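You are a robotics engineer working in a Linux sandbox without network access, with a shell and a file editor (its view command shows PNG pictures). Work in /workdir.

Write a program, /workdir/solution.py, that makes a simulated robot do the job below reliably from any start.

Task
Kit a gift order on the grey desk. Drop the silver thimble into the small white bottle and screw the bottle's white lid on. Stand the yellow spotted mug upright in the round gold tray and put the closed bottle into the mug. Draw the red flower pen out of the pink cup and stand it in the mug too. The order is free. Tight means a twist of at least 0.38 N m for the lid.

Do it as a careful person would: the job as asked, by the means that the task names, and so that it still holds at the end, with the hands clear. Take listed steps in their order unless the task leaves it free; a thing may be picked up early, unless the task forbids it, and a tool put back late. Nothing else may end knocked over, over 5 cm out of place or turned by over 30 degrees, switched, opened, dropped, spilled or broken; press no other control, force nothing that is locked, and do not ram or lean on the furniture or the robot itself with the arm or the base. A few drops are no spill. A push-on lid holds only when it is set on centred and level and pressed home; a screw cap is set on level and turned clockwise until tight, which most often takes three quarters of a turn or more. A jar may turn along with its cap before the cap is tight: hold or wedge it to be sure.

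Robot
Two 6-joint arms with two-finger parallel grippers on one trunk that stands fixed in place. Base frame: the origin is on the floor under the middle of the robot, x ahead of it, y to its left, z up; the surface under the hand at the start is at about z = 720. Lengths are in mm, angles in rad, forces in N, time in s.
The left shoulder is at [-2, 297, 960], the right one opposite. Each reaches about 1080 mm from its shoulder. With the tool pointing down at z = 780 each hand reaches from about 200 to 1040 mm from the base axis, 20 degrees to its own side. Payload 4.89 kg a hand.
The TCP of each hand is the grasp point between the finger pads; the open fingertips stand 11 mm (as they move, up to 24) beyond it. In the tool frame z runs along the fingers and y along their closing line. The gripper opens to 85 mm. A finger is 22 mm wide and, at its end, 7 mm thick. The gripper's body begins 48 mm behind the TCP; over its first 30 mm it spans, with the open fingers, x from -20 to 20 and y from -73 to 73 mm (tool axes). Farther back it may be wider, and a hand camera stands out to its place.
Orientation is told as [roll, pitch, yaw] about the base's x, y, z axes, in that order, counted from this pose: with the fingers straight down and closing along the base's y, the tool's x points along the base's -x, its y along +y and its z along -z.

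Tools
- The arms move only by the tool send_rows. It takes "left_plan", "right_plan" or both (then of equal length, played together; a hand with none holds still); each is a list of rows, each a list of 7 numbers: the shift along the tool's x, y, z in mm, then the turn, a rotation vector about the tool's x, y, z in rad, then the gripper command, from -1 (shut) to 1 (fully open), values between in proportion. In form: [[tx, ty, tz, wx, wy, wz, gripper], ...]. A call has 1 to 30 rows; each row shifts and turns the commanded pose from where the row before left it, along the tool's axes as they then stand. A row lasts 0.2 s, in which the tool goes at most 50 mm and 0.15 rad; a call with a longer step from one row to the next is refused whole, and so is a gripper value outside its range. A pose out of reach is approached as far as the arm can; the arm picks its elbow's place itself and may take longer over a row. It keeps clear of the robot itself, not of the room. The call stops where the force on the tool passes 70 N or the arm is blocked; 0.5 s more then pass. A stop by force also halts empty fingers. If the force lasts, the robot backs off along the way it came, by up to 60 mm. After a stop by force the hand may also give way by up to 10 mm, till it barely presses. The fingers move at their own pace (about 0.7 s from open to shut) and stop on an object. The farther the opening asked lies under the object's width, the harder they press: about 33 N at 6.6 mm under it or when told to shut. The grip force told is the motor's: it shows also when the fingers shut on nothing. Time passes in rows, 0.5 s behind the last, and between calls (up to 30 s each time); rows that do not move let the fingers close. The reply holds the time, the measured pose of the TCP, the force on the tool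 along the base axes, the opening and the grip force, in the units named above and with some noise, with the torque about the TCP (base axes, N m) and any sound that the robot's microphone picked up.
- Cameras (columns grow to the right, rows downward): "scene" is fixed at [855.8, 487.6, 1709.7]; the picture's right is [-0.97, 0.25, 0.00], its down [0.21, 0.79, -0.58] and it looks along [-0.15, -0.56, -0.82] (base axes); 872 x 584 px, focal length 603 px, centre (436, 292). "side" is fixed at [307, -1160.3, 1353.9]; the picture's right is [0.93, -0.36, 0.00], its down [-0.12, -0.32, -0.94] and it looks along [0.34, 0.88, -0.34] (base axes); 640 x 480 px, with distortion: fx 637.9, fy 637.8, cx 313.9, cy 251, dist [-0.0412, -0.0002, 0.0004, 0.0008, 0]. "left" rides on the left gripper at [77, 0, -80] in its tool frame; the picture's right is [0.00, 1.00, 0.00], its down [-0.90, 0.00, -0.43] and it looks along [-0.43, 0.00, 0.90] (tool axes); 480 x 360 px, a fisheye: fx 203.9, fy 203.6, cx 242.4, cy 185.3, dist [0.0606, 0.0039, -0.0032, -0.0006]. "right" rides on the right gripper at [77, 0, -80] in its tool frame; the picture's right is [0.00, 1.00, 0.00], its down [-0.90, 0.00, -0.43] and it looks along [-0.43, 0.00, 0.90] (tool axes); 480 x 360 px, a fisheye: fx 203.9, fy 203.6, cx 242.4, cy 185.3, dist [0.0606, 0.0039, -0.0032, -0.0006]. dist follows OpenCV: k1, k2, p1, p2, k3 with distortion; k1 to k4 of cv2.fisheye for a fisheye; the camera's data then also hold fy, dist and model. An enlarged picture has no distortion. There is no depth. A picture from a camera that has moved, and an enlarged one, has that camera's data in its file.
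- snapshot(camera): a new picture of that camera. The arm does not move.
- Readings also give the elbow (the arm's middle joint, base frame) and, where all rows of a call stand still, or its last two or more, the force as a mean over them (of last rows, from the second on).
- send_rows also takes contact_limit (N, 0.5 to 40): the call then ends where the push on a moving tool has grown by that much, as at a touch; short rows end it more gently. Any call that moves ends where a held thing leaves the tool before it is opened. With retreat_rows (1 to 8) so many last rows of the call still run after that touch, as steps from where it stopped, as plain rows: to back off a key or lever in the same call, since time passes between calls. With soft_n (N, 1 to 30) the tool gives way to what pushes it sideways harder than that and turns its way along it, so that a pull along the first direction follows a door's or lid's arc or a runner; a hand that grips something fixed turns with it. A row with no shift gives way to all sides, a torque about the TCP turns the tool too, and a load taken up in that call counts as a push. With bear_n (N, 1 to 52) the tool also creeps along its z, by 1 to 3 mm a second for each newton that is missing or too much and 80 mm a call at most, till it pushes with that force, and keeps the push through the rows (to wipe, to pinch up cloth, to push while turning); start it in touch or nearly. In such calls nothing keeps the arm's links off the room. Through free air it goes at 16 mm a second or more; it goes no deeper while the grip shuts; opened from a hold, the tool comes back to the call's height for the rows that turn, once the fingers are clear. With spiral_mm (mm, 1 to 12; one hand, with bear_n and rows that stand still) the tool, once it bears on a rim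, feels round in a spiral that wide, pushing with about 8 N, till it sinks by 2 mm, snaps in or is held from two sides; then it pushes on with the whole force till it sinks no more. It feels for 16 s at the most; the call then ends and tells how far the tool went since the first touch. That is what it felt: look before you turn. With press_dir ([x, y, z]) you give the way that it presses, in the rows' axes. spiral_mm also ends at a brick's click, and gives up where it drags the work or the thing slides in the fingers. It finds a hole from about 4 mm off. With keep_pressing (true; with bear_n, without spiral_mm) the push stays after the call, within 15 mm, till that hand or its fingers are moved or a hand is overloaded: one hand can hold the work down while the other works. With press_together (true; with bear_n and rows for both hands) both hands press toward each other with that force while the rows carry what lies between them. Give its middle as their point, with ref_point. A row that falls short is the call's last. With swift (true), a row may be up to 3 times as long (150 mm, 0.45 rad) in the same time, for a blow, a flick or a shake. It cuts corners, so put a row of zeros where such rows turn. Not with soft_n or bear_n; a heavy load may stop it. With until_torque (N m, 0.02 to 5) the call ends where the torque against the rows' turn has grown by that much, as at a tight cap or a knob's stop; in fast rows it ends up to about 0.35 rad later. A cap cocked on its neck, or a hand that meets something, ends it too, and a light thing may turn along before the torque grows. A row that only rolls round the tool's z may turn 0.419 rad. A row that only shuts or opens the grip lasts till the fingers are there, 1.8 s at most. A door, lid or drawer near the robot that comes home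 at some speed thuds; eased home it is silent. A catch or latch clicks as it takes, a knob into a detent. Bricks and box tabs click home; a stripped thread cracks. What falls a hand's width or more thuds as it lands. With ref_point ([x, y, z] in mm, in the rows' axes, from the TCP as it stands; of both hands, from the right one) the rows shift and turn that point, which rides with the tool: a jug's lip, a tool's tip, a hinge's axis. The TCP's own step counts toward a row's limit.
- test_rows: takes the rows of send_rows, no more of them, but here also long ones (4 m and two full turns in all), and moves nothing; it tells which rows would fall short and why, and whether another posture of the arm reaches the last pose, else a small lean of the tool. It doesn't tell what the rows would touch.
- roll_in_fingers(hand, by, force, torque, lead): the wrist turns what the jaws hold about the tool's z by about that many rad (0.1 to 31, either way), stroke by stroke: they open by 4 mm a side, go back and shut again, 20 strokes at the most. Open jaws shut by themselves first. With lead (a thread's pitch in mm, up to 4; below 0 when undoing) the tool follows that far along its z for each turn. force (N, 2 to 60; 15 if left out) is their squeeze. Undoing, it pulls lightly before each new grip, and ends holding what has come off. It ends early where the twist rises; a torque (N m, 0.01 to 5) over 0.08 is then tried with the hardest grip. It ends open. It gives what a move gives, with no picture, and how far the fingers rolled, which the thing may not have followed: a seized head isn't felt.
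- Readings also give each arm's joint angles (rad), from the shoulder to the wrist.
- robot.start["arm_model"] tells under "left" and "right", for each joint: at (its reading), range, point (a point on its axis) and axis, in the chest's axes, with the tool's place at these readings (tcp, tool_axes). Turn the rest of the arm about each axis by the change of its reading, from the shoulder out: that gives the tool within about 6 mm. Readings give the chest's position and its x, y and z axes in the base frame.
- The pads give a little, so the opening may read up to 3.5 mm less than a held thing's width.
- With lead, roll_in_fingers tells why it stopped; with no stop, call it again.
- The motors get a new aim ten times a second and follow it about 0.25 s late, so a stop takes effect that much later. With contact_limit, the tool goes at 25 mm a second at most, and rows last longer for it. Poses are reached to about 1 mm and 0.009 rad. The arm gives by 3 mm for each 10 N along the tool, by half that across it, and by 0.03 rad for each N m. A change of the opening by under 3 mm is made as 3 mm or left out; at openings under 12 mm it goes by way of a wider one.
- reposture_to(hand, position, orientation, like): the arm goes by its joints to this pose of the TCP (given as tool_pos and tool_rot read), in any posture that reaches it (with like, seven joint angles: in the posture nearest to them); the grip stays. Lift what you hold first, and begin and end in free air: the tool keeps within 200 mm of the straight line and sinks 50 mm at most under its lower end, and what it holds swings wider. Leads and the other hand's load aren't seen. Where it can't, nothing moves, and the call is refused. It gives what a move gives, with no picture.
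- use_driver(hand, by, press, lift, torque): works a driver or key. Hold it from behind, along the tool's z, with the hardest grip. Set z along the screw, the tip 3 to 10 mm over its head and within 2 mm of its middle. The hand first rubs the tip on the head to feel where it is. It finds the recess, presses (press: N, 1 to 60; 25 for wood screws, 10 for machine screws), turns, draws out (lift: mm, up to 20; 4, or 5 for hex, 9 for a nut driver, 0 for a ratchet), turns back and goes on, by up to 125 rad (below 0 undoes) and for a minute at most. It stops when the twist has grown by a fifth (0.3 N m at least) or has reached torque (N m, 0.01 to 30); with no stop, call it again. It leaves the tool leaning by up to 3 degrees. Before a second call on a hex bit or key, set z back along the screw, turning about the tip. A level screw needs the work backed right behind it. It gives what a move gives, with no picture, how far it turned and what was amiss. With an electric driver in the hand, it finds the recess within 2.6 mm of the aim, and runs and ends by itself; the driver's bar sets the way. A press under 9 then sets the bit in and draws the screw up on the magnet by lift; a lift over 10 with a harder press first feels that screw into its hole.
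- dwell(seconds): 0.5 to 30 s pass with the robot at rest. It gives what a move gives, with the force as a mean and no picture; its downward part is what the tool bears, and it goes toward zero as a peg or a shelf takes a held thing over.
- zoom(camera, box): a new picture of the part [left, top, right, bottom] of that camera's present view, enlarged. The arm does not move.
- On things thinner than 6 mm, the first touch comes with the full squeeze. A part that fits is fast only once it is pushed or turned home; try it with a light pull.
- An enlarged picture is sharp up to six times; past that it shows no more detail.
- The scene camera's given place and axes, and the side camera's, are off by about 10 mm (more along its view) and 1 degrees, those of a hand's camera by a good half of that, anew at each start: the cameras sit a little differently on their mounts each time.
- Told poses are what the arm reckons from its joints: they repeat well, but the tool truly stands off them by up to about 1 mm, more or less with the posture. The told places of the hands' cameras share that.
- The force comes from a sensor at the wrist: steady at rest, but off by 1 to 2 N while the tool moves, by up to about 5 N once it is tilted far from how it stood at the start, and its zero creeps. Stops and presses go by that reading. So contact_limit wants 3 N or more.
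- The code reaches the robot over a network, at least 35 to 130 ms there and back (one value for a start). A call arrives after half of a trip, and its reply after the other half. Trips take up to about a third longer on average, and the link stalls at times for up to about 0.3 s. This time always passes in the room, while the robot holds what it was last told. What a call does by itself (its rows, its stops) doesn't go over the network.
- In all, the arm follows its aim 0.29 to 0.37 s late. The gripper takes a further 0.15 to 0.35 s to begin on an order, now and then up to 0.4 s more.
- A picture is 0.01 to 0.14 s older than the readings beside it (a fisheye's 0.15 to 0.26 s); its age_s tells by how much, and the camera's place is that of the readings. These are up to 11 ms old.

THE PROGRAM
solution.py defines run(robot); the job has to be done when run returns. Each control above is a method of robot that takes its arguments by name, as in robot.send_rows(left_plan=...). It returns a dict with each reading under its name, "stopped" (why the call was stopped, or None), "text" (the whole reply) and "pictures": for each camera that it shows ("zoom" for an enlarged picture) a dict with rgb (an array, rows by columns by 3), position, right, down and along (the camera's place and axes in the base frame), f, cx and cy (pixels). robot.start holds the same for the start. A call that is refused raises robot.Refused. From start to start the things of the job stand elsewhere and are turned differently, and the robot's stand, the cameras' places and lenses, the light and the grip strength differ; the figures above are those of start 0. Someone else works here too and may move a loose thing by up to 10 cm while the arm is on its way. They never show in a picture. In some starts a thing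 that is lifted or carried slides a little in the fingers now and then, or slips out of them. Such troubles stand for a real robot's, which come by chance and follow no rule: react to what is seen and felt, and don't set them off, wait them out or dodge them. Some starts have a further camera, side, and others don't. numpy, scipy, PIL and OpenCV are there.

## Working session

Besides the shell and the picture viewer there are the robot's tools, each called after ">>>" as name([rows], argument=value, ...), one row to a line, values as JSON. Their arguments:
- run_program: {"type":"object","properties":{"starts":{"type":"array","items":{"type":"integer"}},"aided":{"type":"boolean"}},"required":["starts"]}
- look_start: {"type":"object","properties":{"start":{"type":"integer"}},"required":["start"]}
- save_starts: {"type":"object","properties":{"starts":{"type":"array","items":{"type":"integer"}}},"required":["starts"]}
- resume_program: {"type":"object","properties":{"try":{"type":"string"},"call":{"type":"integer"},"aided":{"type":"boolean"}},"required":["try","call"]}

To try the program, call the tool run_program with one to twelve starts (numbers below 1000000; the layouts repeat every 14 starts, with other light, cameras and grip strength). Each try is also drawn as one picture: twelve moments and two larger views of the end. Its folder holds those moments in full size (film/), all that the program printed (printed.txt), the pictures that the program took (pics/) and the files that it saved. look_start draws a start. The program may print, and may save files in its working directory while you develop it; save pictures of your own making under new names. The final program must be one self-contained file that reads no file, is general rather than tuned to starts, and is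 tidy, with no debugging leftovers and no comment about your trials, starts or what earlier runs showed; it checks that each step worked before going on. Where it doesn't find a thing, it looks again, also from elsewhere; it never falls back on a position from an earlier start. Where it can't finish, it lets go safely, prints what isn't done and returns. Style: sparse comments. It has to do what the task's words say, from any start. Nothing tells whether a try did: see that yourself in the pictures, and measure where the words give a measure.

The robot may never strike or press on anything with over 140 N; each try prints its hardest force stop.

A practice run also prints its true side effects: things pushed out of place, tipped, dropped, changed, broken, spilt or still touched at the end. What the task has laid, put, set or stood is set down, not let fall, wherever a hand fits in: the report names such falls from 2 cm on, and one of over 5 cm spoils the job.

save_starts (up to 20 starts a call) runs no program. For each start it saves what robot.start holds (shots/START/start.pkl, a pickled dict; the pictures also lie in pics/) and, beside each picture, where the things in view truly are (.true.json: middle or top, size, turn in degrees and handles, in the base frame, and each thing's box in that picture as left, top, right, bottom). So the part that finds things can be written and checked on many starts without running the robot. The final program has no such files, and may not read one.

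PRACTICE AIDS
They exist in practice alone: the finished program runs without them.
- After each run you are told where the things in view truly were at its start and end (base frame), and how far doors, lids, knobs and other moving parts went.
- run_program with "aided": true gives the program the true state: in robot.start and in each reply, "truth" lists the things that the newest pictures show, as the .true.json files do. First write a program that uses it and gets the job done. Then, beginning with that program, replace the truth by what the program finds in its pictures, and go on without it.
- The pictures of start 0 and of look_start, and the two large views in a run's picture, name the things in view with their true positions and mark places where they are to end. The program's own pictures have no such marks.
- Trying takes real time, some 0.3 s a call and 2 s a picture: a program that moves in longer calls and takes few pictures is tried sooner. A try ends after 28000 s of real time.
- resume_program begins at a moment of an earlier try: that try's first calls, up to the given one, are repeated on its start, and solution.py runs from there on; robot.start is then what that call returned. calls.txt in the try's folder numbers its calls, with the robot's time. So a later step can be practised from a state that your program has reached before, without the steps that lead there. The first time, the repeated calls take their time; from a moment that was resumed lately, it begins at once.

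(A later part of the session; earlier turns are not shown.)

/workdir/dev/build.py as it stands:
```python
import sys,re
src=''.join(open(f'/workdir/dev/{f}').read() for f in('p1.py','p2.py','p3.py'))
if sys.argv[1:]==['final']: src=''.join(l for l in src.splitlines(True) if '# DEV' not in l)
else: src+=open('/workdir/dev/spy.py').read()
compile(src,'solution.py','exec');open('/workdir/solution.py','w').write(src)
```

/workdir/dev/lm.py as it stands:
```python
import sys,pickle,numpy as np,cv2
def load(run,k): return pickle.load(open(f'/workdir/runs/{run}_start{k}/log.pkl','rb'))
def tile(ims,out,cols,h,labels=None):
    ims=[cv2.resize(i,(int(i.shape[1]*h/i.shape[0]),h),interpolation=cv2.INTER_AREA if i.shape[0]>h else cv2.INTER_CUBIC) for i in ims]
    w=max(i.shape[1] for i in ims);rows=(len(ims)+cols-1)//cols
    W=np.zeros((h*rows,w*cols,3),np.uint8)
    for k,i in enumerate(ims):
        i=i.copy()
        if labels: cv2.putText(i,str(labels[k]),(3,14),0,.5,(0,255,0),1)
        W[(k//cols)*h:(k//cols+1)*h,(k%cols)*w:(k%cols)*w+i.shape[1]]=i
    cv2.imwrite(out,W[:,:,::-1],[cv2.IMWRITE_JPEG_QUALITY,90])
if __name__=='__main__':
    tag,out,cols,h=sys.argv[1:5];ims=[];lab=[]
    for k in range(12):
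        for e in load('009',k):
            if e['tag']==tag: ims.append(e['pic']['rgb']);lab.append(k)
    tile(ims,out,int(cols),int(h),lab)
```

```bash
cd /workdir/dev; sed -n '/STEP drop_th/,$p' ../runs/012_start0/log.txt | grep -v " room " | sed 's/stopped in row . (right hand): the force on the tool changed by as much as was asked; the commanded pose now lies on the row.s line, as far along as the tool got/touch/' | cut -c1-210
```

```text
85 t122 STEP drop_thimble
90 t129 sight right thimble [581.0 -145.0 740.0] (([-0.21 0.00 0.00] 1.00) ([14.6 -5.1 0.0] 0.17))
90 t129    err thimble [-0.24 0.00] tilt 0 z (740.00 762.00)
95 t138 take thimble 16.80 32.90
96 t138 peek thimble [-0.47 -0.30 0.00] 0.99 [0.9 -0.1 -1.7] 0.93
96 t138    err thimble [-0.24 0.00] tilt 0 z (740.00 762.00)
101 t145    moved thimble (581.00 -145.00 751.00) (673.00 -156.00 883.00) 0
101 t145 sight right bottle [672.3 -155.6 740.0] (([0.21 -0.14 0.00] 1.00) ([0.12 -0.09 0.00] 1.00))
101 t145    err bottle [-0.52 0.29] tilt 0 z (740.00 810.00)
102 t145 peek thimble [-0.06 -0.23 0.00] 0.93 [0.9 -0.1 -1.2] 0.93
102 t145    err thimble [-0.14 0.60] tilt 0 z (872.00 894.00)
112 t158    moved thimble (673.00 -156.00 883.00) (678.00 -158.00 752.00) 97
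112 t158 STEP hold_bottle
117 t164 sight right bottle [672.5 -155.7 740.0] (([0.25 0.35 0.00] 1.00) ([0.23 0.31 0.00] 1.00))
117 t164    err bottle [0.73 0.65] tilt 0 z (740.00 810.00)
120 t171 take bottle 39.70 32.30
121 t171 peek bottle [-0.08 0.67 -0.00] 0.89 [0.49 0.82 -0.54] 0.88
121 t171    err bottle [0.73 0.65] tilt 0 z (740.00 811.00)
125 t176    moved thimble (676.00 -158.00 752.00) (621.00 -143.00 759.00) 97
125 t176    moved calcium bottle (672.00 -156.00 775.00) (626.00 -140.00 782.00) 0
125 t176 peek bottle [-0.16 0.49 -0.00] 0.93 [0.38 0.71 -0.58] 0.90
125 t176    err bottle [-0.07 0.55] tilt 0 z (747.00 817.00)
126 t177 stop right touch [625.9 -139.4 796.5 -0.01 0.00 0.00] 39.30
126 t177 down bottle True [626.0 -139.3 0.0]
129 t181    moved thimble (621.00 -143.00 759.00) (622.00 -144.00 752.00) 97
129 t181    moved calcium bottle (626.00 -140.00 782.00) (626.00 -140.00 775.00) 0
129 t181 sight right bottle [626.0 -139.3 740.0] (([-0.33 0.16 0.00] 1.00) ([-0.42 0.10 0.00] 1.00))
129 t181    err bottle [-0.30 0.90] tilt 0 z (740.00 810.00)
139 t198 sight right bottle [625.7 -139.1 740.0] (([-0.23 -0.33 0.00] 1.00) ([-0.29 -0.30 0.00] 1.00))
139 t198    err bottle [-0.53 0.57] tilt 0 z (740.00 810.00)
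142 t206 take bottle 37.60 32.10
145 t209    moved thimble (622.00 -144.00 752.00) (630.00 -143.00 752.00) 97
145 t209 sight right bottle [625.5 -139.4 740.0] (([1.8 -0.4 0.0] 1.00) ([-20.5 18.9 0.0] 0.53))
145 t209    err bottle [-0.69 0.15] tilt 1 z (740.00 811.00)
145 t209 STEP seat_lid
151 t217 sight right lid [742.2 -35.9 740.0] (([0.3 1.0 0.0] 1.00) ([6.9 12.5 0.0] 0.32))
151 t217    err lid [0.49 0.16] tilt 0 z (740.00 755.00)
156 t225 take lid 37.20 32.60
157 t225 peek lid [-0.08 0.91 0.00] 0.85 [-0.16 0.89 0.22] 0.85
157 t225    err lid [-0.51 0.16] tilt 0 z (740.00 755.00)
163 t234    moved lid (743.00 -35.00 748.00) (627.00 -140.00 880.00) 1
163 t234 sight right bottle [627.3 -139.9 740.0] (([0.35 -0.01 0.00] 1.00) ([-18.4 5.9 0.0] 0.44))
163 t234    err bottle [0.7 1.1] tilt 1 z (740.00 811.00)
164 t234 peek lid [-0.2 1.0 -0.0] 0.85 [0.2 1.0 -0.4] 0.85
164 t234    err lid [0.10 0.29] tilt 1 z (872.00 888.00)
166 t238 stop right touch [627.2 -140.0 829.0 0.00 -0.00 -0.18] 37.20
166 t238 seat True [-0.07 -0.61 0.90]
166 t238 STEP screw_lid
170 t244 take lid 37.20 32.20
171 t249 stroke 0 False [628.0 -140.2 825.4 0.00 -0.00 -1.38] [0.03 0.02 0.03]
176 t258 take lid 37.60 32.50
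177 t262 stroke 1 False [627.9 -140.3 824.6 0.00 -0.00 -1.38] [-0.14 0.06 0.03]
181 t270 take lid 37.60 33.00
182 t275 stroke 2 False [627.8 -139.9 825.4 0.00 -0.00 -1.38] [-0.03 0.03 0.04]
186 t282 take lid 36.80 32.20
187 t286 stop right stopped in row 16 (right hand): the torque grew by the amount asked; the commanded pose is now the measured one [627.4 -139.3 825.9 0.00 0.00 -1.04] 36.80
187 t286 stroke 3 True [627.4 -139.3 825.9 0.00 0.00 -1.04] [0.01 0.02 -0.09]
188 t288 twist 0.04 -1.05
189 t289 twist 0.20 -1.05
190 t290 twist 0.37 -1.06
191 t292 twist 0.44 -1.07
192 t293 twist 0.46 -1.09
193 t294 twist 0.48 -1.10
194 t296 twist 0.49 -1.11
195 t297 twist 0.50 -1.12
196 t298 twist 0.51 -1.13
197 t299 twist 0.53 -1.14
205 t316 STEP stage_mug
213 t329    moved lid (627.00 -140.00 880.00) (628.00 -140.00 807.00) 0
213 t329 sight right mug [918.6 -211.5 740.0] (([0.67 0.01 0.00] 0.86) ([0.62 -0.04 0.00] 0.86))
213 t329    err mug [-0.47 0.24] tilt 0 z (740.00 850.00)
213 t329 handle 316.00
217 t336 take mug 7.60 32.90
218 t336 peek mug [-0.7 2.4 -0.1] 0.72 [-0.7 2.4 0.1] 0.72
218 t336    err mug [2.5 0.2] tilt 0 z (740.00 850.00)
223 t344    moved mug (928.00 -223.00 795.00) (708.00 -41.00 802.00) 0
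223 t344 peek mug [-0.4 3.4 -0.2] 0.72 [-0.5 3.0 0.5] 0.72
223 t344    err mug [3.3 0.0] tilt 0 z (747.00 857.00)
224 t346 stop right touch [659.4 -29.9 847.8 -0.05 -0.01 1.57] 7.60
224 t346 down mug True [700.5 -29.0 0.1]
227 t349    moved mug (708.00 -41.00 802.00) (709.00 -41.00 795.00) 0
227 t349 sight right mug [700.5 -29.0 740.0] (([-3.5 -0.2 0.0] 0.86) ([-3.5 -0.2 0.0] 0.86))
227 t349    err mug [-0.68 0.45] tilt 0 z (740.00 850.00)
227 t349 handle 316.00
227 t349 STEP stand_bottle
231 t355 sight right closed bottle [627.7 -139.9 740.0] (([0.12 0.20 0.00] 1.00) ([0.14 0.11 0.00] 1.00))
231 t355    err closed bottle [-0.22 0.34] tilt 0 z (740.00 810.00)
234 t360 take closed bottle 37.20 32.20
235 t360 peek closed bottle [0.02 0.28 -0.00] 0.97 [0.16 0.32 -0.16] 0.96
235 t360    err closed bottle [-0.22 0.34] tilt 0 z (740.00 810.00)
243 t372    moved thimble (628.00 -144.00 752.00) (704.00 -30.00 882.00) 98
243 t372    moved calcium bottle (628.00 -140.00 775.00) (698.00 -29.00 905.00) 0
243 t372    moved lid (628.00 -140.00 807.00) (698.00 -29.00 937.00) 0
243 t372 sight right mug [697.0 -29.2 740.0] (([0.56 0.14 0.00] 0.72) ([-2.0 -18.1 0.0] 0.11))
243 t372    err mug [-0.12 0.59] tilt 0 z (740.00 850.00)
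243 t372 handle 314.00
244 t372 peek closed bottle [-0.41 -0.09 -0.00] 0.90 [-0.17 0.05 -0.32] 0.82
244 t372    err closed bottle [0.61 0.64] tilt 0 z (870.00 941.00)
247 t382 stop right stopped in row 10 (right hand): the force on the tool changed by as much as was asked; the commanded pose now lies on the row's line, as far along as the tool got [698.5 -27.8 833.6 0.00 0.0
247 t382 down closed bottle True [698.6 -27.1 0.1]
255 t392    moved thimble (704.00 -30.00 882.00) (704.00 -29.00 756.00) 97
255 t392    moved calcium bottle (698.00 -29.00 905.00) (698.00 -28.00 779.00) 0
255 t392    moved lid (698.00 -29.00 937.00) (698.00 -28.00 811.00) 0
255 t392 sight right mug [697.6 -29.1 740.0] (([-0.66 -0.03 0.00] 0.99))
255 t392    err mug [-0.58 -0.25] tilt 0 z (740.00 850.00)
255 t392 handle 316.00
256 t392 sight right closed bottle [698.6 -27.1 744.0] (([-0.43 -0.30 0.00] 1.00))
256 t392    err closed bottle [0.17 0.64] tilt 0 z (744.00 814.00)
256 t392 STEP stand_pen
270 t411 sight right cup [925.8 -416.5 740.0] (([0.19 0.20 0.00] 0.96) ([0.16 0.29 0.00] 0.94))
270 t411    err cup [-0.66 0.35] tilt 0 z (740.00 850.00)
270 t411 pen cup [20.7 7.7 5.0] [-0.40 -0.19 0.90] 0.45
270 t411    err pen [-0.8 -3.5 0.6] tilt 29 z (737.00 922.00)
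273 t417 pen cup [20.8 8.7 5.0] [-0.40 -0.19 0.89] 0.37
273 t417    err pen [-0.6 -3.2 0.4] tilt 29 z (737.00 922.00)
274 t418 stop right stopped in row 3 (right hand): the arm was blocked (forearm on something outside); the commanded pose is now the measured one [847.7 -374.8 890.1 1.07 -1.04 -2.05] 24.40
274 t418 !! stand_pen: the right hand stopped in row 3 (right hand): the arm was blocked (forearm on something outside); the commanded pose is now the measured one
275 t418 scene ((thimble (704.00 -29.00 756.00) 97) (calcium bottle (698.00 -28.00 779.00) 0) (mug (709.00 -40.00 795.00) 0) (flower pen (909.00 -423.00 830.00) 29) (lid (698.00 -28.00 811.00) 0))
278 t423 STEP stand_pen
288 t438 sight right cup [926.0 -416.3 740.0] (([0.19 -0.17 0.00] 0.96) ([0.16 -0.18 0.00] 0.96))
288 t438    err cup [-0.47 0.18] tilt 0 z (740.00 850.00)
288 t438 pen cup [20.6 10.2 5.0] [-0.40 -0.21 0.89] 0.45
288 t438    err pen [-0.5 -3.0 0.3] tilt 29 z (737.00 922.00)
294 t448 pen cup [20.4 9.9 5.0] [-0.40 -0.20 0.89] 0.37
294 t448    err pen [-0.6 -2.9 0.4] tilt 29 z (737.00 922.00)
295 t449 stop right stopped in row 3 (right hand): the arm was blocked; the commanded pose is now the measured one [847.0 -375.3 890.4 1.05 -1.02 -2.03] 24.40
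295 t449 !! stand_pen: the right hand stopped in row 3 (right hand): the arm was blocked; the commanded pose is now the measured one
296 t449 scene ((thimble (704.00 -29.00 756.00) 97) (calcium bottle (698.00 -28.00 779.00) 0) (mug (709.00 -40.00 795.00) 0) (flower pen (909.00 -423.00 830.00) 29) (lid (698.00 -28.00 811.00) 0))
297 t451 STEP stand_pen
310 t470 sight right cup [926.2 -416.5 740.0] (([0.01 0.23 0.00] 0.94) ([-0.02 0.15 0.00] 0.94))
310 t470    err cup [-0.46 0.41] tilt 0 z (740.00 850.00)
310 t470 pen cup [20.2 9.9 5.0] [-0.40 -0.21 0.89] 0.44
310 t470    err pen [-0.7 -2.9 0.3] tilt 29 z (737.00 922.00)
317 t481 pen cup [20.5 9.8 5.0] [-0.40 -0.20 0.89] 0.38
317 t481    err pen [-0.6 -2.9 0.3] tilt 29 z (737.00 922.00)
323 t491 take pen 8.40 32.20
324 t491    moved scanner lid (613.00 -606.00 880.00) (613.00 -657.00 880.00) None
324 t491    moved printer (584.00 -630.00 854.00) (583.00 -679.00 854.00) 0
324 t491    moved ink cartridge (524.00 -570.00 804.00) (527.00 -614.00 804.00) 0
324 t491    moved printer ink door (492.00 -537.00 813.00) (497.00 -580.00 813.00) None
337 t517    moved flower pen (908.00 -423.00 831.00) (676.00 -48.00 971.00) 4
342 t522    moved thimble (704.00 -29.00 756.00) (691.00 -38.00 760.00) 99
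342 t522    moved calcium bottle (698.00 -28.00 779.00) (691.00 -34.00 784.00) 8
342 t522    moved mug (709.00 -40.00 795.00) (702.00 -47.00 800.00) 8
342 t522    moved flower pen (676.00 -48.00 971.00) (673.00 -51.00 927.00) 10
342 t522    moved lid (698.00 -28.00 811.00) (687.00 -37.00 815.00) 8
343 t526 stop right stopped in row 17 (right hand): the force on the tool changed by as much as was asked; the commanded pose now lies on the row's line, as far along as the tool got [669.4 -55.0 917.8 -0.01 -1
343 t526 pen down True [0.0 -0.7 33.9]
346 t529    moved thimble (691.00 -38.00 760.00) (678.00 -41.00 756.00) 97
346 t529    moved calcium bottle (691.00 -34.00 784.00) (672.00 -39.00 779.00) 0
346 t529    moved mug (702.00 -47.00 800.00) (694.00 -52.00 795.00) 0
346 t529    moved flower pen (673.00 -51.00 927.00) (659.00 -59.00 837.00) 16
346 t529    moved lid (687.00 -37.00 815.00) (672.00 -39.00 811.00) 0
352 t536 pen mug [15.2 31.8 5.0] [-0.39 -0.30 0.87] -0.05
352 t536    err pen [15.9 32.6 -9.0] tilt 16 z (740.00 934.00)
352 t536 !! stand_pen: did not find the pen in the mug
353 t536 scene ((thimble (678.00 -41.00 756.00) 97) (calcium bottle (672.00 -39.00 779.00) 0) (mug (694.00 -52.00 795.00) 0) (flower pen (659.00 -59.00 837.00) 16) (lid (672.00 -39.00 811.00) 0))
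353 t536 !! Not done
353 t536 END
```

View /workdir/runs/012_start0/film.png

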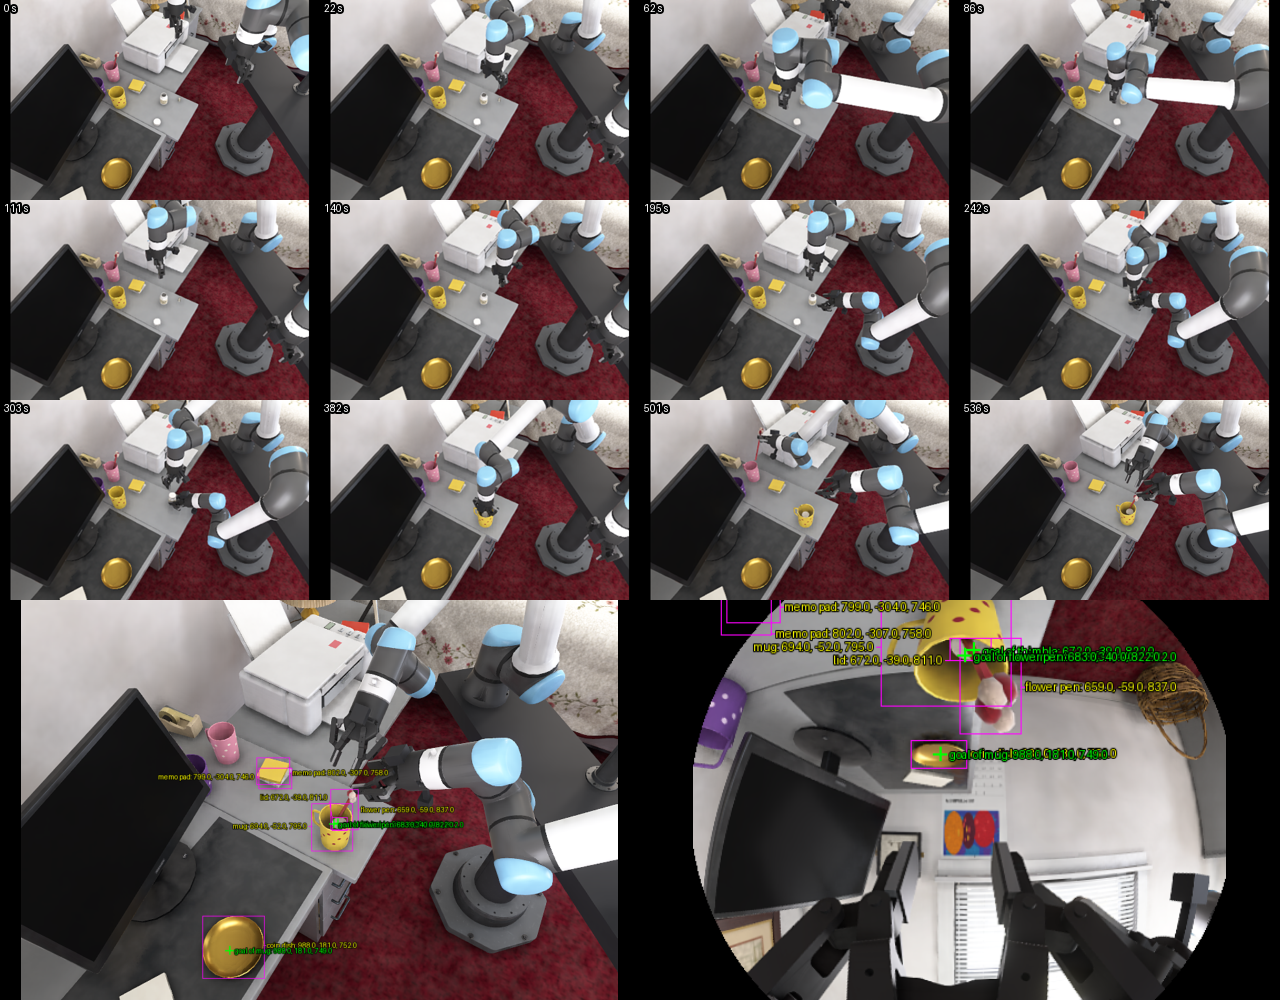

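```bash
cd /workdir/dev; cat > pv.py <<'E'
import sys,pickle
from lm import tile
def pics(run): return pickle.load(open(f'/workdir/runs/{run}/pics.pkl','rb'))
if __name__=='__main__':
    P,_=pics(sys.argv[1]);a,b,cols,h=map(int,sys.argv[2:6])
    P=[p for p in P if a<=p[0]<=b and (p[1]!='scene' or len(sys.argv)>6)]
    tile([p[2]['rgb'] for p in P],'/tmp/a.jpg',cols,h,[p[0] for p in P])
E
python3 pv.py 012_start0 298 352 4 340
```

```text
(no output)
```

View /tmp/a.jpg

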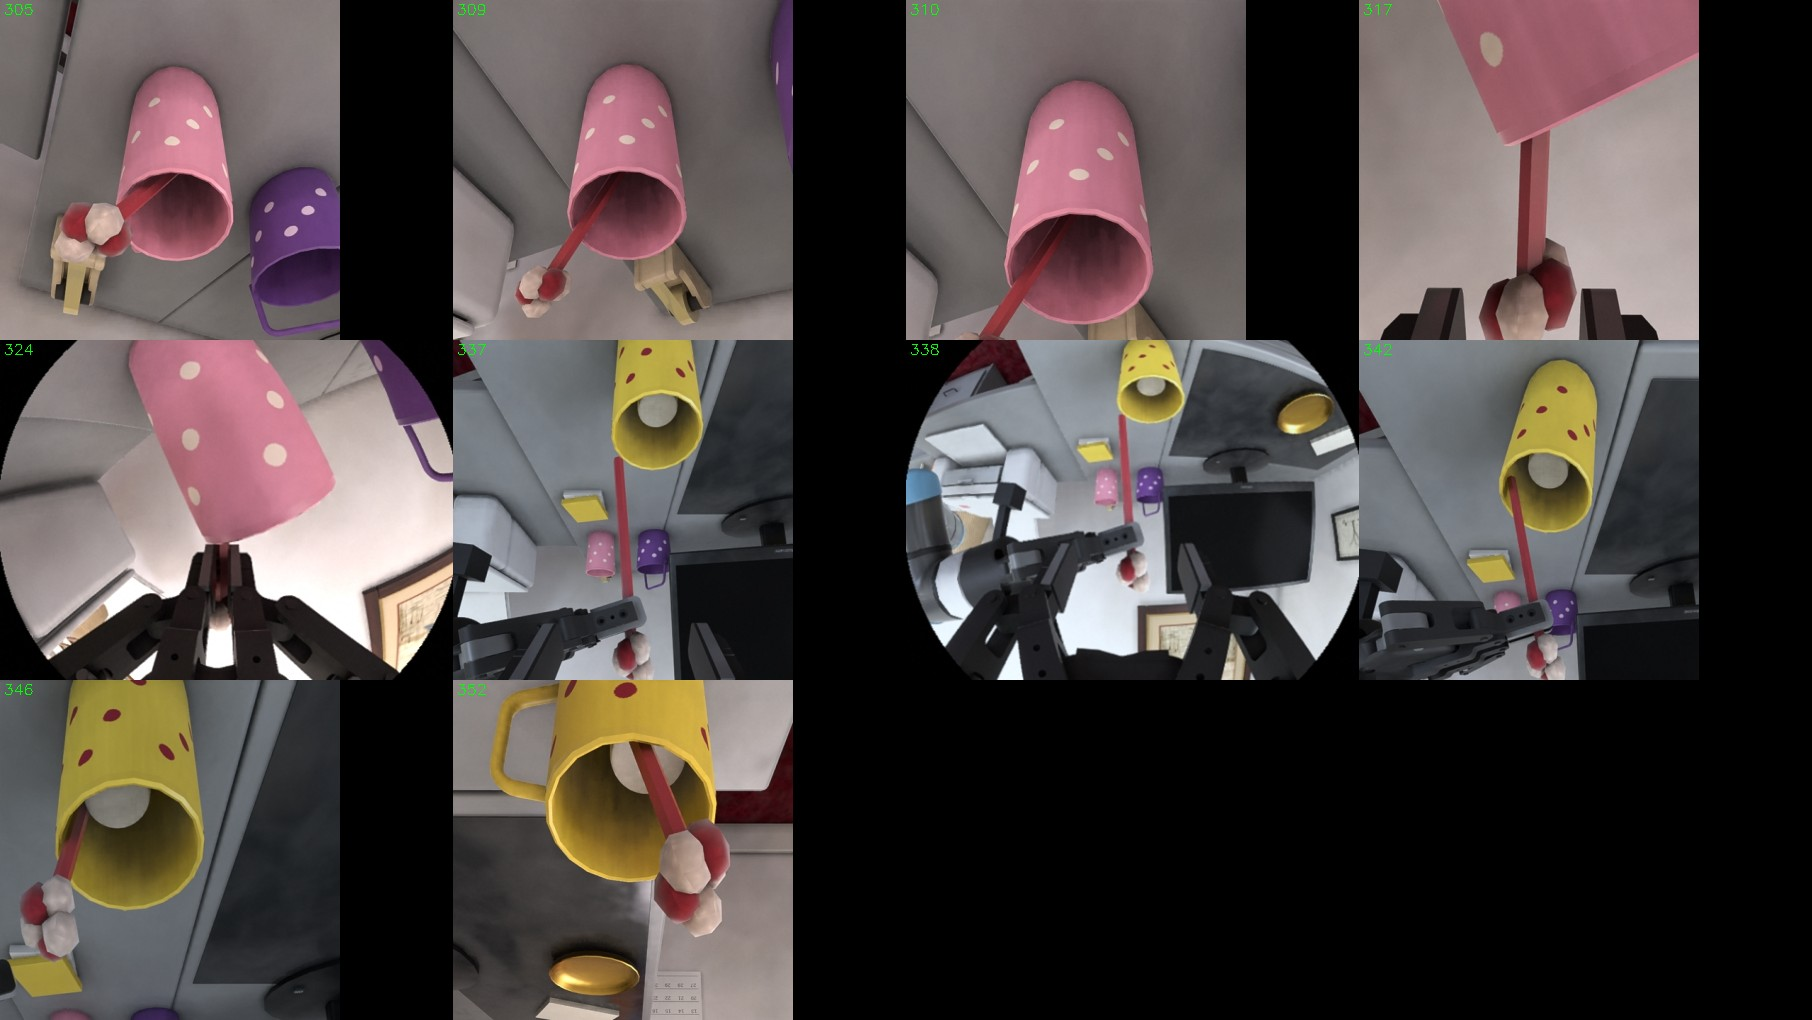

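```bash
cd /workdir/dev; wc -l p1.py p2.py p3.py spy.py build.py; cat p1.py
```

```text
  260 p1.py
  138 p2.py
  497 p3.py
   56 spy.py
    5 build.py
  956 total
"""Kit a gift order: thimble into the bottle, lid on, bottle and pen into the mug, mug into the tray.

The right hand does the fine work on the desk's extension, where both arms reach. The left hand
holds the bottle for screwing and carries the filled mug to the tray.
"""
from typing import NamedTuple

import cv2
import numpy as np
from scipy.ndimage import map_coordinates
from scipy.optimize import least_squares
from scipy.spatial.transform import Rotation

UP = np.array([0.0, 0.0, 1.0])
TOOL_DOWN = np.diag([-1.0, 1.0, -1.0])
RNG = np.random.default_rng(0)

DESK_Z = 740.0
DESK_WIDTH = 257.0
PEN_RADIUS = 3.8


class Shape(NamedTuple):
    rings: tuple  # (radius, height) of the circles that make its outline
    tone: str  # the tone in which it stands out from the desk
    contrast: float
    top: tuple = ()  # an edge on its top: radius, and 1 if it is lighter inside or else -1
    base: float = DESK_Z

    @property
    def radius(self):
        return max(self.rings)[0]

    @property
    def height(self):
        return self.rings[-1][1]


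SHAPES = {
    "thimble": Shape(((9.4, 1), (7.1, 18), (3.7, 22)), "warm", 0.05),
    "lid": Shape(((18.75, 0), (18.75, 14)), "light", 0.2, top=(18.75, 1)),
    "bottle": Shape(((21, 3), (21, 51), (15.2, 70)), "light", 0.18, top=(13.4, -1)),
    "closed bottle": Shape(((21, 3), (21, 51), (18.75, 73.5)), "light", 0.18, top=(18.75, 1)),
    "mug": Shape(((37.3, 0), (42, 110)), "warm", 0.5),
    "cup": Shape(((35.4, 0), (40, 110)), "pink", 0.2),
    "tray": Shape(((59, 0), (67, 18)), "warm", 0.4, base=DESK_Z + 2),
    "memo pad": Shape(((45, 22), (45, 24)), "warm", 0.5),
}


class Trouble(Exception):
    """A step went wrong in a way that another try may mend."""


# ---------------------------------------------------------------- geometry

def norm(v):
    return np.linalg.norm(v, axis=-1)


def unit(v):
    return v / norm(v)[..., None]


def level(heading):
    heading = np.asarray(heading, float)
    return np.stack([np.cos(heading), np.sin(heading), 0 * heading], -1)


def heading_of(v):
    return np.arctan2(v[1], v[0])


def around(count):
    return level(np.arange(count) * 2 * np.pi / count)


def square(middle, reach, step):
    ticks = np.arange(-(reach // step), reach // step + 1) * step
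    return middle + np.array([(x, y, 0) for x in ticks for y in ticks])


def at_height(point, z):
    return np.r_[point[:2], z, point[3:]]


def axes_of(pose):
    """Tool axes of a pose, which is [x, y, z, roll, pitch, yaw]."""
    return Rotation.from_euler("xyz", pose[..., 3:]).as_matrix() @ TOOL_DOWN


def pose_of(position, axes):
    return np.r_[position, Rotation.from_matrix(axes @ TOOL_DOWN).as_euler("xyz")]


def pose_at(position, heading=0.0, lean=0.0):
    return np.r_[position, 0, -lean, heading]


def shifted(pose, by):
    return pose + np.r_[by, 0, 0, 0]


def backed(pose, by):
    return shifted(pose, -by * axes_of(pose)[:, 2])


def between(start, goal, pace, turn):
    steps = max(norm(goal[:3] - start[:3]) / pace, abs(goal[3:] - start[3:]).sum() / turn, 1)
    return np.linspace(start, goal, int(np.ceil(steps)) + 1)


# ---------------------------------------------------------------- seeing

class Camera:
    """A hand's camera; `fix` is a shift and a turn that correct its told place and axes."""

    def __init__(self, data, fix):
        self.data = data
        axes = np.array([data["right"], data["down"], data["along"]], float).T
        self.eye = np.array(data["position"], float) + axes @ fix[:3]
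        self.axes = axes @ Rotation.from_rotvec(fix[3:]).as_matrix()

    def pixels(self, points):
        data = self.data
        x, y, z = np.moveaxis((points - self.eye) @ self.axes, -1, 0)
        if data.get("model") == "fisheye":
            off = np.hypot(x, y) + 1e-9
            angle = np.arctan2(off, z)
            scale = angle * np.polyval([*data["dist"][::-1], 1], angle ** 2) / off
        else:
            scale = 1 / np.maximum(z, 1e-6)
        return data["cx"] + data["f"] * x * scale, data["cy"] + data.get("fy", data["f"]) * y * scale


class View(Camera):
    """A picture, read in log tones so that contrasts do not depend on light or colour cast."""

    def __init__(self, picture, fix):
        super().__init__(picture, fix)
        smooth = cv2.GaussianBlur(picture["rgb"].astype(np.float32), (0, 0), 0.7)
        r, g, b = np.log(smooth + 8).transpose(2, 0, 1)
        warm, red = (r + g) / 2 - b, r - np.maximum(g, b)
        self.tones = dict(light=(r + g + b) / 3, warm=warm, red=red, pink=red - np.maximum(0, warm - 0.3))

    def tone(self, name, points):
        u, v = self.pixels(points)
        return map_coordinates(self.tones[name], [v, u], order=1, cval=np.nan)

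    def fall(self, name, points, across):
        """By how much a tone falls across these points; 0 outside the picture."""
        return np.nan_to_num(self.tone(name, points - across) - self.tone(name, points + across))

    def edges(self, shape, feet, count, margin):
        """The fall of tone, in units of its contrast, round a standing thing's outline and its top's edge."""
        radius, height = np.array(shape.rings, float).T
        normals, offset = around(count), feet - self.eye
        spread = ((offset @ normals.T)[..., None] + radius) / np.maximum(-offset[..., 2, None, None] - height, 1)
        ring = spread.argmax(-1)[..., None]
        circles = [(radius[ring], height[ring], 1)]
        if shape.top:
            circles.append((shape.top[0], shape.height, shape.top[1]))
        falls = np.array([self.fall(shape.tone, feet[..., None, :] + r * normals + h * UP, way * margin * normals)
                          for r, h, way in circles]) / shape.contrast
        return falls * (falls < 9)

    def match(self, shape, feet, margin):
        """How well a shape matches at each of these feet, from -1 to 1."""
        return np.clip(self.edges(shape, feet, 20, margin), -1, 1).max(0).mean(-1)

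    def fit(self, shape, foot, free_height=False):
        """Snap a shape to the edges near it; gives its foot and the share of its outline that is seen."""
        slack = max(0.5 + shape.radius / 50, 1.2 * norm(foot - self.eye) / self.data["f"])
        ray = (foot + shape.height * UP - self.eye) / shape.radius * free_height
        for margin in np.geomspace(2 + shape.radius / 12, slack, 10):
            noise = RNG.normal(0, margin / 2, (120, 3))
            feet = foot + noise * (1 - UP) + noise[:, 2:] * ray / 2
            score = sum(np.tanh(self.edges(shape, feet, 48, m) / 2).sum((0, 2)) for m in (margin, margin / 2))
            foot = feet[np.argsort(-score)[:10]].mean(0)
        return foot, np.mean(self.edges(shape, foot, 72, slack).max(0) > 0.5)

    def candidates(self, shape, near, reach, free_height=False):
        """The best few fits of a shape within reach of a point, best first."""
        margin = 2.5 + shape.radius / 12
        feet = square(near, reach, margin)
        score, fits = self.match(shape, feet, margin), []
        while len(fits) < 4 and score.max() > 0.3:
            best = feet[score.argmax()]
            foot, seen = self.fit(shape, best, free_height)
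            fits.append((foot, seen * (abs(foot[2] - near[2]) < 28)))
            score[norm(feet - best) < 3 * margin] = -1
        return sorted(fits, key=lambda fit: -fit[1])

    def handle(self, foot):
        """The heading of a mug's handle, if it shows."""
        def warmth(headings):
            arc = [foot + radius * level(headings) + z * UP for radius, z in ((62, 90), (69, 72), (69, 55))]
            return self.tone("warm", np.array(arc))

        headings = np.radians(np.arange(0, 360, 2))
        ridge = warmth(headings) - np.maximum(warmth(headings - 0.2), warmth(headings + 0.2))
        score = np.nan_to_num(np.clip(ridge, 0, 1)).mean(0)
        score += (np.roll(score, 1) + np.roll(score, -1)) / 2
        return headings[score.argmax()] if score.max() > 0.5 else None

    def desk(self, near):
        """The near corner and the heading of the desk's extension, by its edges against the carpet."""
        edges = ([(0, v, -1, 0) for v in np.linspace(15, DESK_WIDTH - 15, 12)]
                 + [(u, 0, 0, -1) for u in np.linspace(15, 125, 9)]
                 + [(u, DESK_WIDTH, 0, 1) for u in np.linspace(10, 60, 4)])
        edges, corner, heading, score = np.array(edges), near, -np.pi / 4, 0
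        for reach, margin, turn in ((180, 8, 0.25), (12, 2.5, 0.05)):
            corners, fits = square(corner, reach, margin), []
            for angle in heading + np.linspace(-turn, turn, 11):
                frame = level([angle, angle + np.pi / 2])
                fall = -self.fall("red", corners[:, None] + edges[:, :2] @ frame, margin * edges[:, 2:] @ frame)
                scores = np.tanh(fall / 0.6).mean(1)
                fits.append((scores.max(), corners[scores.argmax()], angle))
            score, corner, heading = max(fits, key=lambda fit: fit[0])
        return corner, heading, score

    def streak(self, points, axis, margin):
        """How much redder than both its sides a pen's shaft through these points would be."""
        side = unit(np.cross(points - self.eye, axis))
        inner, outer = max(PEN_RADIUS - margin, 0), PEN_RADIUS + margin
        one, other = (np.tanh(self.fall("red", points + way * (outer + inner) / 2, way * (outer - inner) / 2) / 0.8)
                      for way in (side, -side))
        return (np.minimum(one, other) + one + other) / 3


def fit_pen(views, tips, axes, stations, play):
    """Refine the best of these guesses at the pen's tip and axis; also gives its score in the worst view."""
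    def scores(tips, axes, margin):
        points = tips[:, None] + stations[:, None] * axes[:, None]
        return np.array([view.streak(points, axes[:, None], margin).mean(1) for view in views])

    middle = stations.mean()
    for margin in np.geomspace(4, 1.2, 16):
        best = np.repeat(np.argsort(-scores(tips, axes, margin).sum(0))[:12], 40)
        tip, axis = tips[best].mean(0), unit(axes[best].mean(0))
        middles = tips[best] + middle * axes[best] + RNG.normal(0, margin / 4, (len(best), 3))
        tips = tips[best] + RNG.normal(0, margin / 2, (len(best), 3)) * play
        axes = unit(middles - tips)
    return tip, axis, scores(tip[None], axis[None], 2.5).min()


def solve_camera(sightings, height):
    """The camera fix under which these (view, point) sightings of one point agree, and their worst misfit."""
    def misfit(x):
        errors = [x[:3] / 8, x[3:6] / 0.015]
        for view, point in sightings:
            seen = (point - view.eye) @ view.axes
            error = Rotation.from_rotvec(-x[3:6]).apply((np.r_[x[6:], height] - view.eye) @ view.axes - x[:3]) - seen
            depth = error @ unit(seen)
            errors += [(error - depth * unit(seen)) / 0.3, [depth / 2.5]]
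        return np.concatenate(errors)

    solved = least_squares(misfit, np.r_[np.zeros(6), sightings[0][1][:2]], x_scale="jac")
    return solved.x[:6], np.r_[solved.x[6:], height], abs(solved.fun[6:]).max()
```

```bash
cd /workdir/dev; cat p2.py; cat build.py; cat spy.py
```

```text
# ---------------------------------------------------------------- moving

class Load(NamedTuple):
    name: str
    foot: np.ndarray  # in the tool's frame
    width: float


class Hand:
    def __init__(self, robot, side, readings):
        self.robot, self.side, self.readings = robot, side, readings
        self.base = np.array(robot.start["arm_model"][side]["point"][0]) + readings["chest position"]
        self.command = float(np.clip(self.width / 42.5 - 1, -1, 1))
        self.load = None
        self.fix, self.calibrated = np.zeros(6), False
        self.lens = robot.start["pictures"][side]
        axes = axes_of(self.pose)
        self.mount = {key: np.array(self.lens[key]) @ axes for key in ("right", "down", "along")}
        self.mount_point = (self.lens["position"] - self.pose[:3]) @ axes

    def reading(self, name):
        return np.array(self.readings[f"{self.side}_{name}"], float)

    @property
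    def pose(self):
        return np.r_[self.reading("tool_pos"), self.reading("tool_rot")]

    @property
    def width(self):
        return float(self.reading("grip_width"))

    def held_foot(self, pose):
        return pose[..., :3] + axes_of(pose) @ self.load.foot

    def bringing(self, foot, pose):
        """The pose, turned like the given one, that has the held thing's foot at a point."""
        return shifted(pose, foot - self.held_foot(pose))

    def play(self, rows, **limits):
        """Send rows; gives whether one of the limits ended them."""
        plan = [[*map(float, row), self.command] for row in rows]
        reply = self.robot.send_rows(**{f"{self.side}_plan": plan}, **limits)
        self.readings.update(reply)
        why = reply["stopped"]
        if why: note("stop", self.side, why, self.pose, self.width)  # DEV
        if self.load and self.width < self.load.width - 3:
            name, self.load = self.load.name, None
            raise Trouble(f"the {name} slipped out of the {self.side} hand")
        if why and "asked" not in why:
            raise Trouble(f"the {self.side} hand {why}")
        return bool(why)

    def move(self, goal, pace=40, turn=0.14, **limits):
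        """Go straight to a pose and settle there; gives whether one of the limits ended the move."""
        for _ in range(3):
            path = between(self.pose, goal, pace, turn)
            axes = axes_of(path)
            rows = [np.r_[(path[i + 1] - path[i])[:3] @ axes[i], Rotation.from_matrix(axes[i].T @ axes[i + 1]).as_rotvec()]
                    for i in range(len(path) - 1)] + [np.zeros(6)] * 2
            for first in range(0, len(rows), 30):
                if self.play(rows[first:first + 30], **limits):
                    return True
            if norm((goal - self.pose)[:3]) < 0.7 and norm((goal - self.pose)[3:]) < 0.012:
                break
        if norm((goal - self.pose)[:3]) > 4:
            raise Trouble(f"the {self.side} hand does not reach {goal[:3].round()}")
        return False

    def feel(self, goal, limit=5):
        return self.move(goal, pace=4, contact_limit=limit)

    def rise(self, by, **limits):
        return self.move(shifted(self.pose, by * UP), pace=20, **limits)

    def grip(self, opening):
        self.load, self.command = None, opening / 42.5 - 1
        self.play([np.zeros(6)])

    def take(self, name, foot, width):
        """Shut the fingers on a thing of about that width."""
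        opening = self.width
        self.grip(0)
        note("take", name, self.width, self.reading("gripper_force"))  # DEV
        if abs(self.width - width) > 3.5:
            self.grip(min(opening, 85))
            raise Trouble(f"the {self.side} hand missed the {name}")
        self.load = Load(name, (foot - self.pose[:3]) @ axes_of(self.pose), self.width)

    def station(self, point, distance, heading=0.0, lean=0.0):
        """The pose from which the camera sees a point at that distance, looking along the fingers."""
        pose = pose_at(point, heading, lean)
        return shifted(pose, -axes_of(pose) @ (self.mount_point + distance * UP))

    def snapshot(self):
        return View(self.robot.snapshot(camera=self.side)["pictures"][self.side], self.fix)

    def look(self, point, radius):
        """An enlarged picture of what lies within a radius of a point."""
        axes = axes_of(self.pose)
        told = {key: axes @ axis for key, axis in self.mount.items()}
        camera = Camera({**self.lens, **told, "position": self.pose[:3] + axes @ self.mount_point}, self.fix)
        middle = np.array(camera.pixels(point))
        half = max(25, self.lens["f"] * np.arctan(radius / norm(point - camera.eye)))
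        size = self.lens["rgb"].shape[1::-1]
        low, high = np.clip(middle - half, 0, size), np.clip(middle + half, 0, size)
        if min(high - low) < 20:
            return self.snapshot()
        reply = self.robot.zoom(camera=self.side, box=[int(edge) for edge in (*low, *high)])
        return View(reply["pictures"]["zoom"], self.fix)

    def gaps(self, poses, opening, points):
        """For each pose, the least gap between points and the hand, its wrist and its load."""
        half = opening / 2
        boxes = np.array([[(-11, half, 5), (11, half + 9, 24)],  # fingertips; y counts to either side
                          [(-11, half, -20), (11, half + 14, 5)],
                          [(-19, 0, -50), (19, half + 31, -22)],
                          [(-20, 0, -100), (20, 73, -48)],
                          [(-54, 0, -290), (50, 50, -85)],
                          [(40, 0, -116), (98, 13, -84)]])
        axes = axes_of(poses)
        local = (points - poses[:, None, :3]) @ axes
        local[..., 1] = abs(local[..., 1])
        gaps = []
        for low, high in boxes:
            out = np.maximum(low - local, local - high)
            gaps.append(norm(np.maximum(out, 0)) + np.minimum(out.max(-1), 0))
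        wrist = poses[:, :3] - 242 * axes[..., 2]
        sideways = unit(np.cross(UP, wrist - self.base))
        wrist -= 100 * unit(np.cross(axes[..., 2], sideways))
        for joint in (wrist, wrist + 127 * np.sign(self.base[1]) * sideways):
            gaps.append(norm(points - joint[:, None]) - 65)
        if self.load:
            offset = points - self.held_foot(poses)[:, None]
            radius = SHAPES[self.load.name].radius if self.load.name in SHAPES else PEN_RADIUS
            gaps.append(np.maximum(norm(offset[..., :2]) - radius, -2 * offset[..., 2]))
        return np.min(gaps, (0, 2))

import sys,re
src=''.join(open(f'/workdir/dev/{f}').read() for f in('p1.py','p2.py','p3.py'))
if sys.argv[1:]==['final']: src=''.join(l for l in src.splitlines(True) if '# DEV' not in l)
else: src+=open('/workdir/dev/spy.py').read()
compile(src,'solution.py','exec');open('/workdir/solution.py','w').write(src)


import pickle, os
np.set_printoptions(precision=1, suppress=True, linewidth=250, floatmode="fixed")
S = dict(calls=0, truth={}, log=open("log.txt", "w"), pics=[], time=0)
NAMES = {"bottle": "calcium bottle", "closed bottle": "calcium bottle", "tray": "coin dish", "cup": "pen cup", "pen": "flower pen"}
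def fmt(x):
    if isinstance(x, np.ndarray) and x.ndim == 0: x = float(x)
    if isinstance(x, np.ndarray):
        return "[" + " ".join(("%.1f" if i < 3 and (len(x) == 6 or abs(x).max() > 1.01) else "%.2f") % v for i, v in enumerate(x)) + "]"
    if isinstance(x, (list, tuple)): return "(" + " ".join(fmt(v) for v in x) + ")"
    if isinstance(x, (float, np.floating)): return "%.2f" % x
    return str(x)
def note(*a):
    print(S["calls"], "t%.0f" % S["time"], *[fmt(x) for x in a], file=S["log"], flush=True)
_print = print
def print(*a, **k):
    if "file" not in k: note("!!", *a)
    _print(*a, **k)
def check(name, foot):
    t = S["truth"].get(NAMES.get(name, name))
    if t:
        c = np.array(t["centre"], float)
        if name in ("mug", "cup"): c = c - 16 * level(np.radians(t["yaw"]))
        note("   err", name, (foot - c)[:3 if name == "pen" else 2], "tilt", t.get("tilt"), "z", t.get("foot_top_z"))
def peek(job, hand):
    name = hand.load.name; foot = hand.held_foot(hand.pose); shape = SHAPES[name]
    view = hand.look(foot + shape.height * 0.7 * UP, shape.radius + 20)
    a = view.fit(shape, foot); b = view.fit(shape, foot, True)
    note("peek", name, (a[0] - foot) @ axes_of(hand.pose), a[1], (b[0] - foot) @ axes_of(hand.pose), b[1]); check(name, foot)
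def scene(job):
    job.right.robot.snapshot(camera="scene")
    note("scene", [(n, t["centre"], t.get("tilt")) for n, t in S["truth"].items() if n in ("thimble", "calcium bottle", "lid", "mug", "flower pen")])
class spy:
    def __init__(s, r): s.r = r; s.start = r.start; s.Refused = r.Refused
    def __getattr__(s, name):
        def call(**k):
            r = getattr(s.r, name)(**k); S["calls"] += 1; S["time"] = r.get("time", S["time"])
            T = r.get("truth")
            if T and r.get("pictures"):
                for t in (T["things"] if isinstance(T, dict) else T):
                    o = S["truth"].get(t["name"])
                    if o and t["name"] != "memo pad" and norm(np.array(o["centre"]) - t["centre"]) > 6: note("   moved", t["name"], o["centre"], t["centre"], t.get("tilt"))
                    S["truth"][t["name"]] = t
            for c, p in (r.get("pictures") or {}).items(): S["pics"].append((S["calls"], c, p, dict(S["truth"])))
            return r
        return call
def state(job):
    d = {k: v for k, v in job.__dict__.items() if k not in ("left", "right")}
    return d, [(h.fix, h.calibrated, h.command, tuple(h.load) if h.load else None, h.lens, h.mount, h.mount_point, h.base) for h in (job.left, job.right)]
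def save(job, step):
    pickle.dump((S["calls"], state(job)), open("st_%s.pkl" % step.__name__, "wb"))
def resume(job, steps):
    return steps
def finish(job):
    pickle.dump((S["pics"], state(job)), open("pics.pkl", "wb")); note("END")
```

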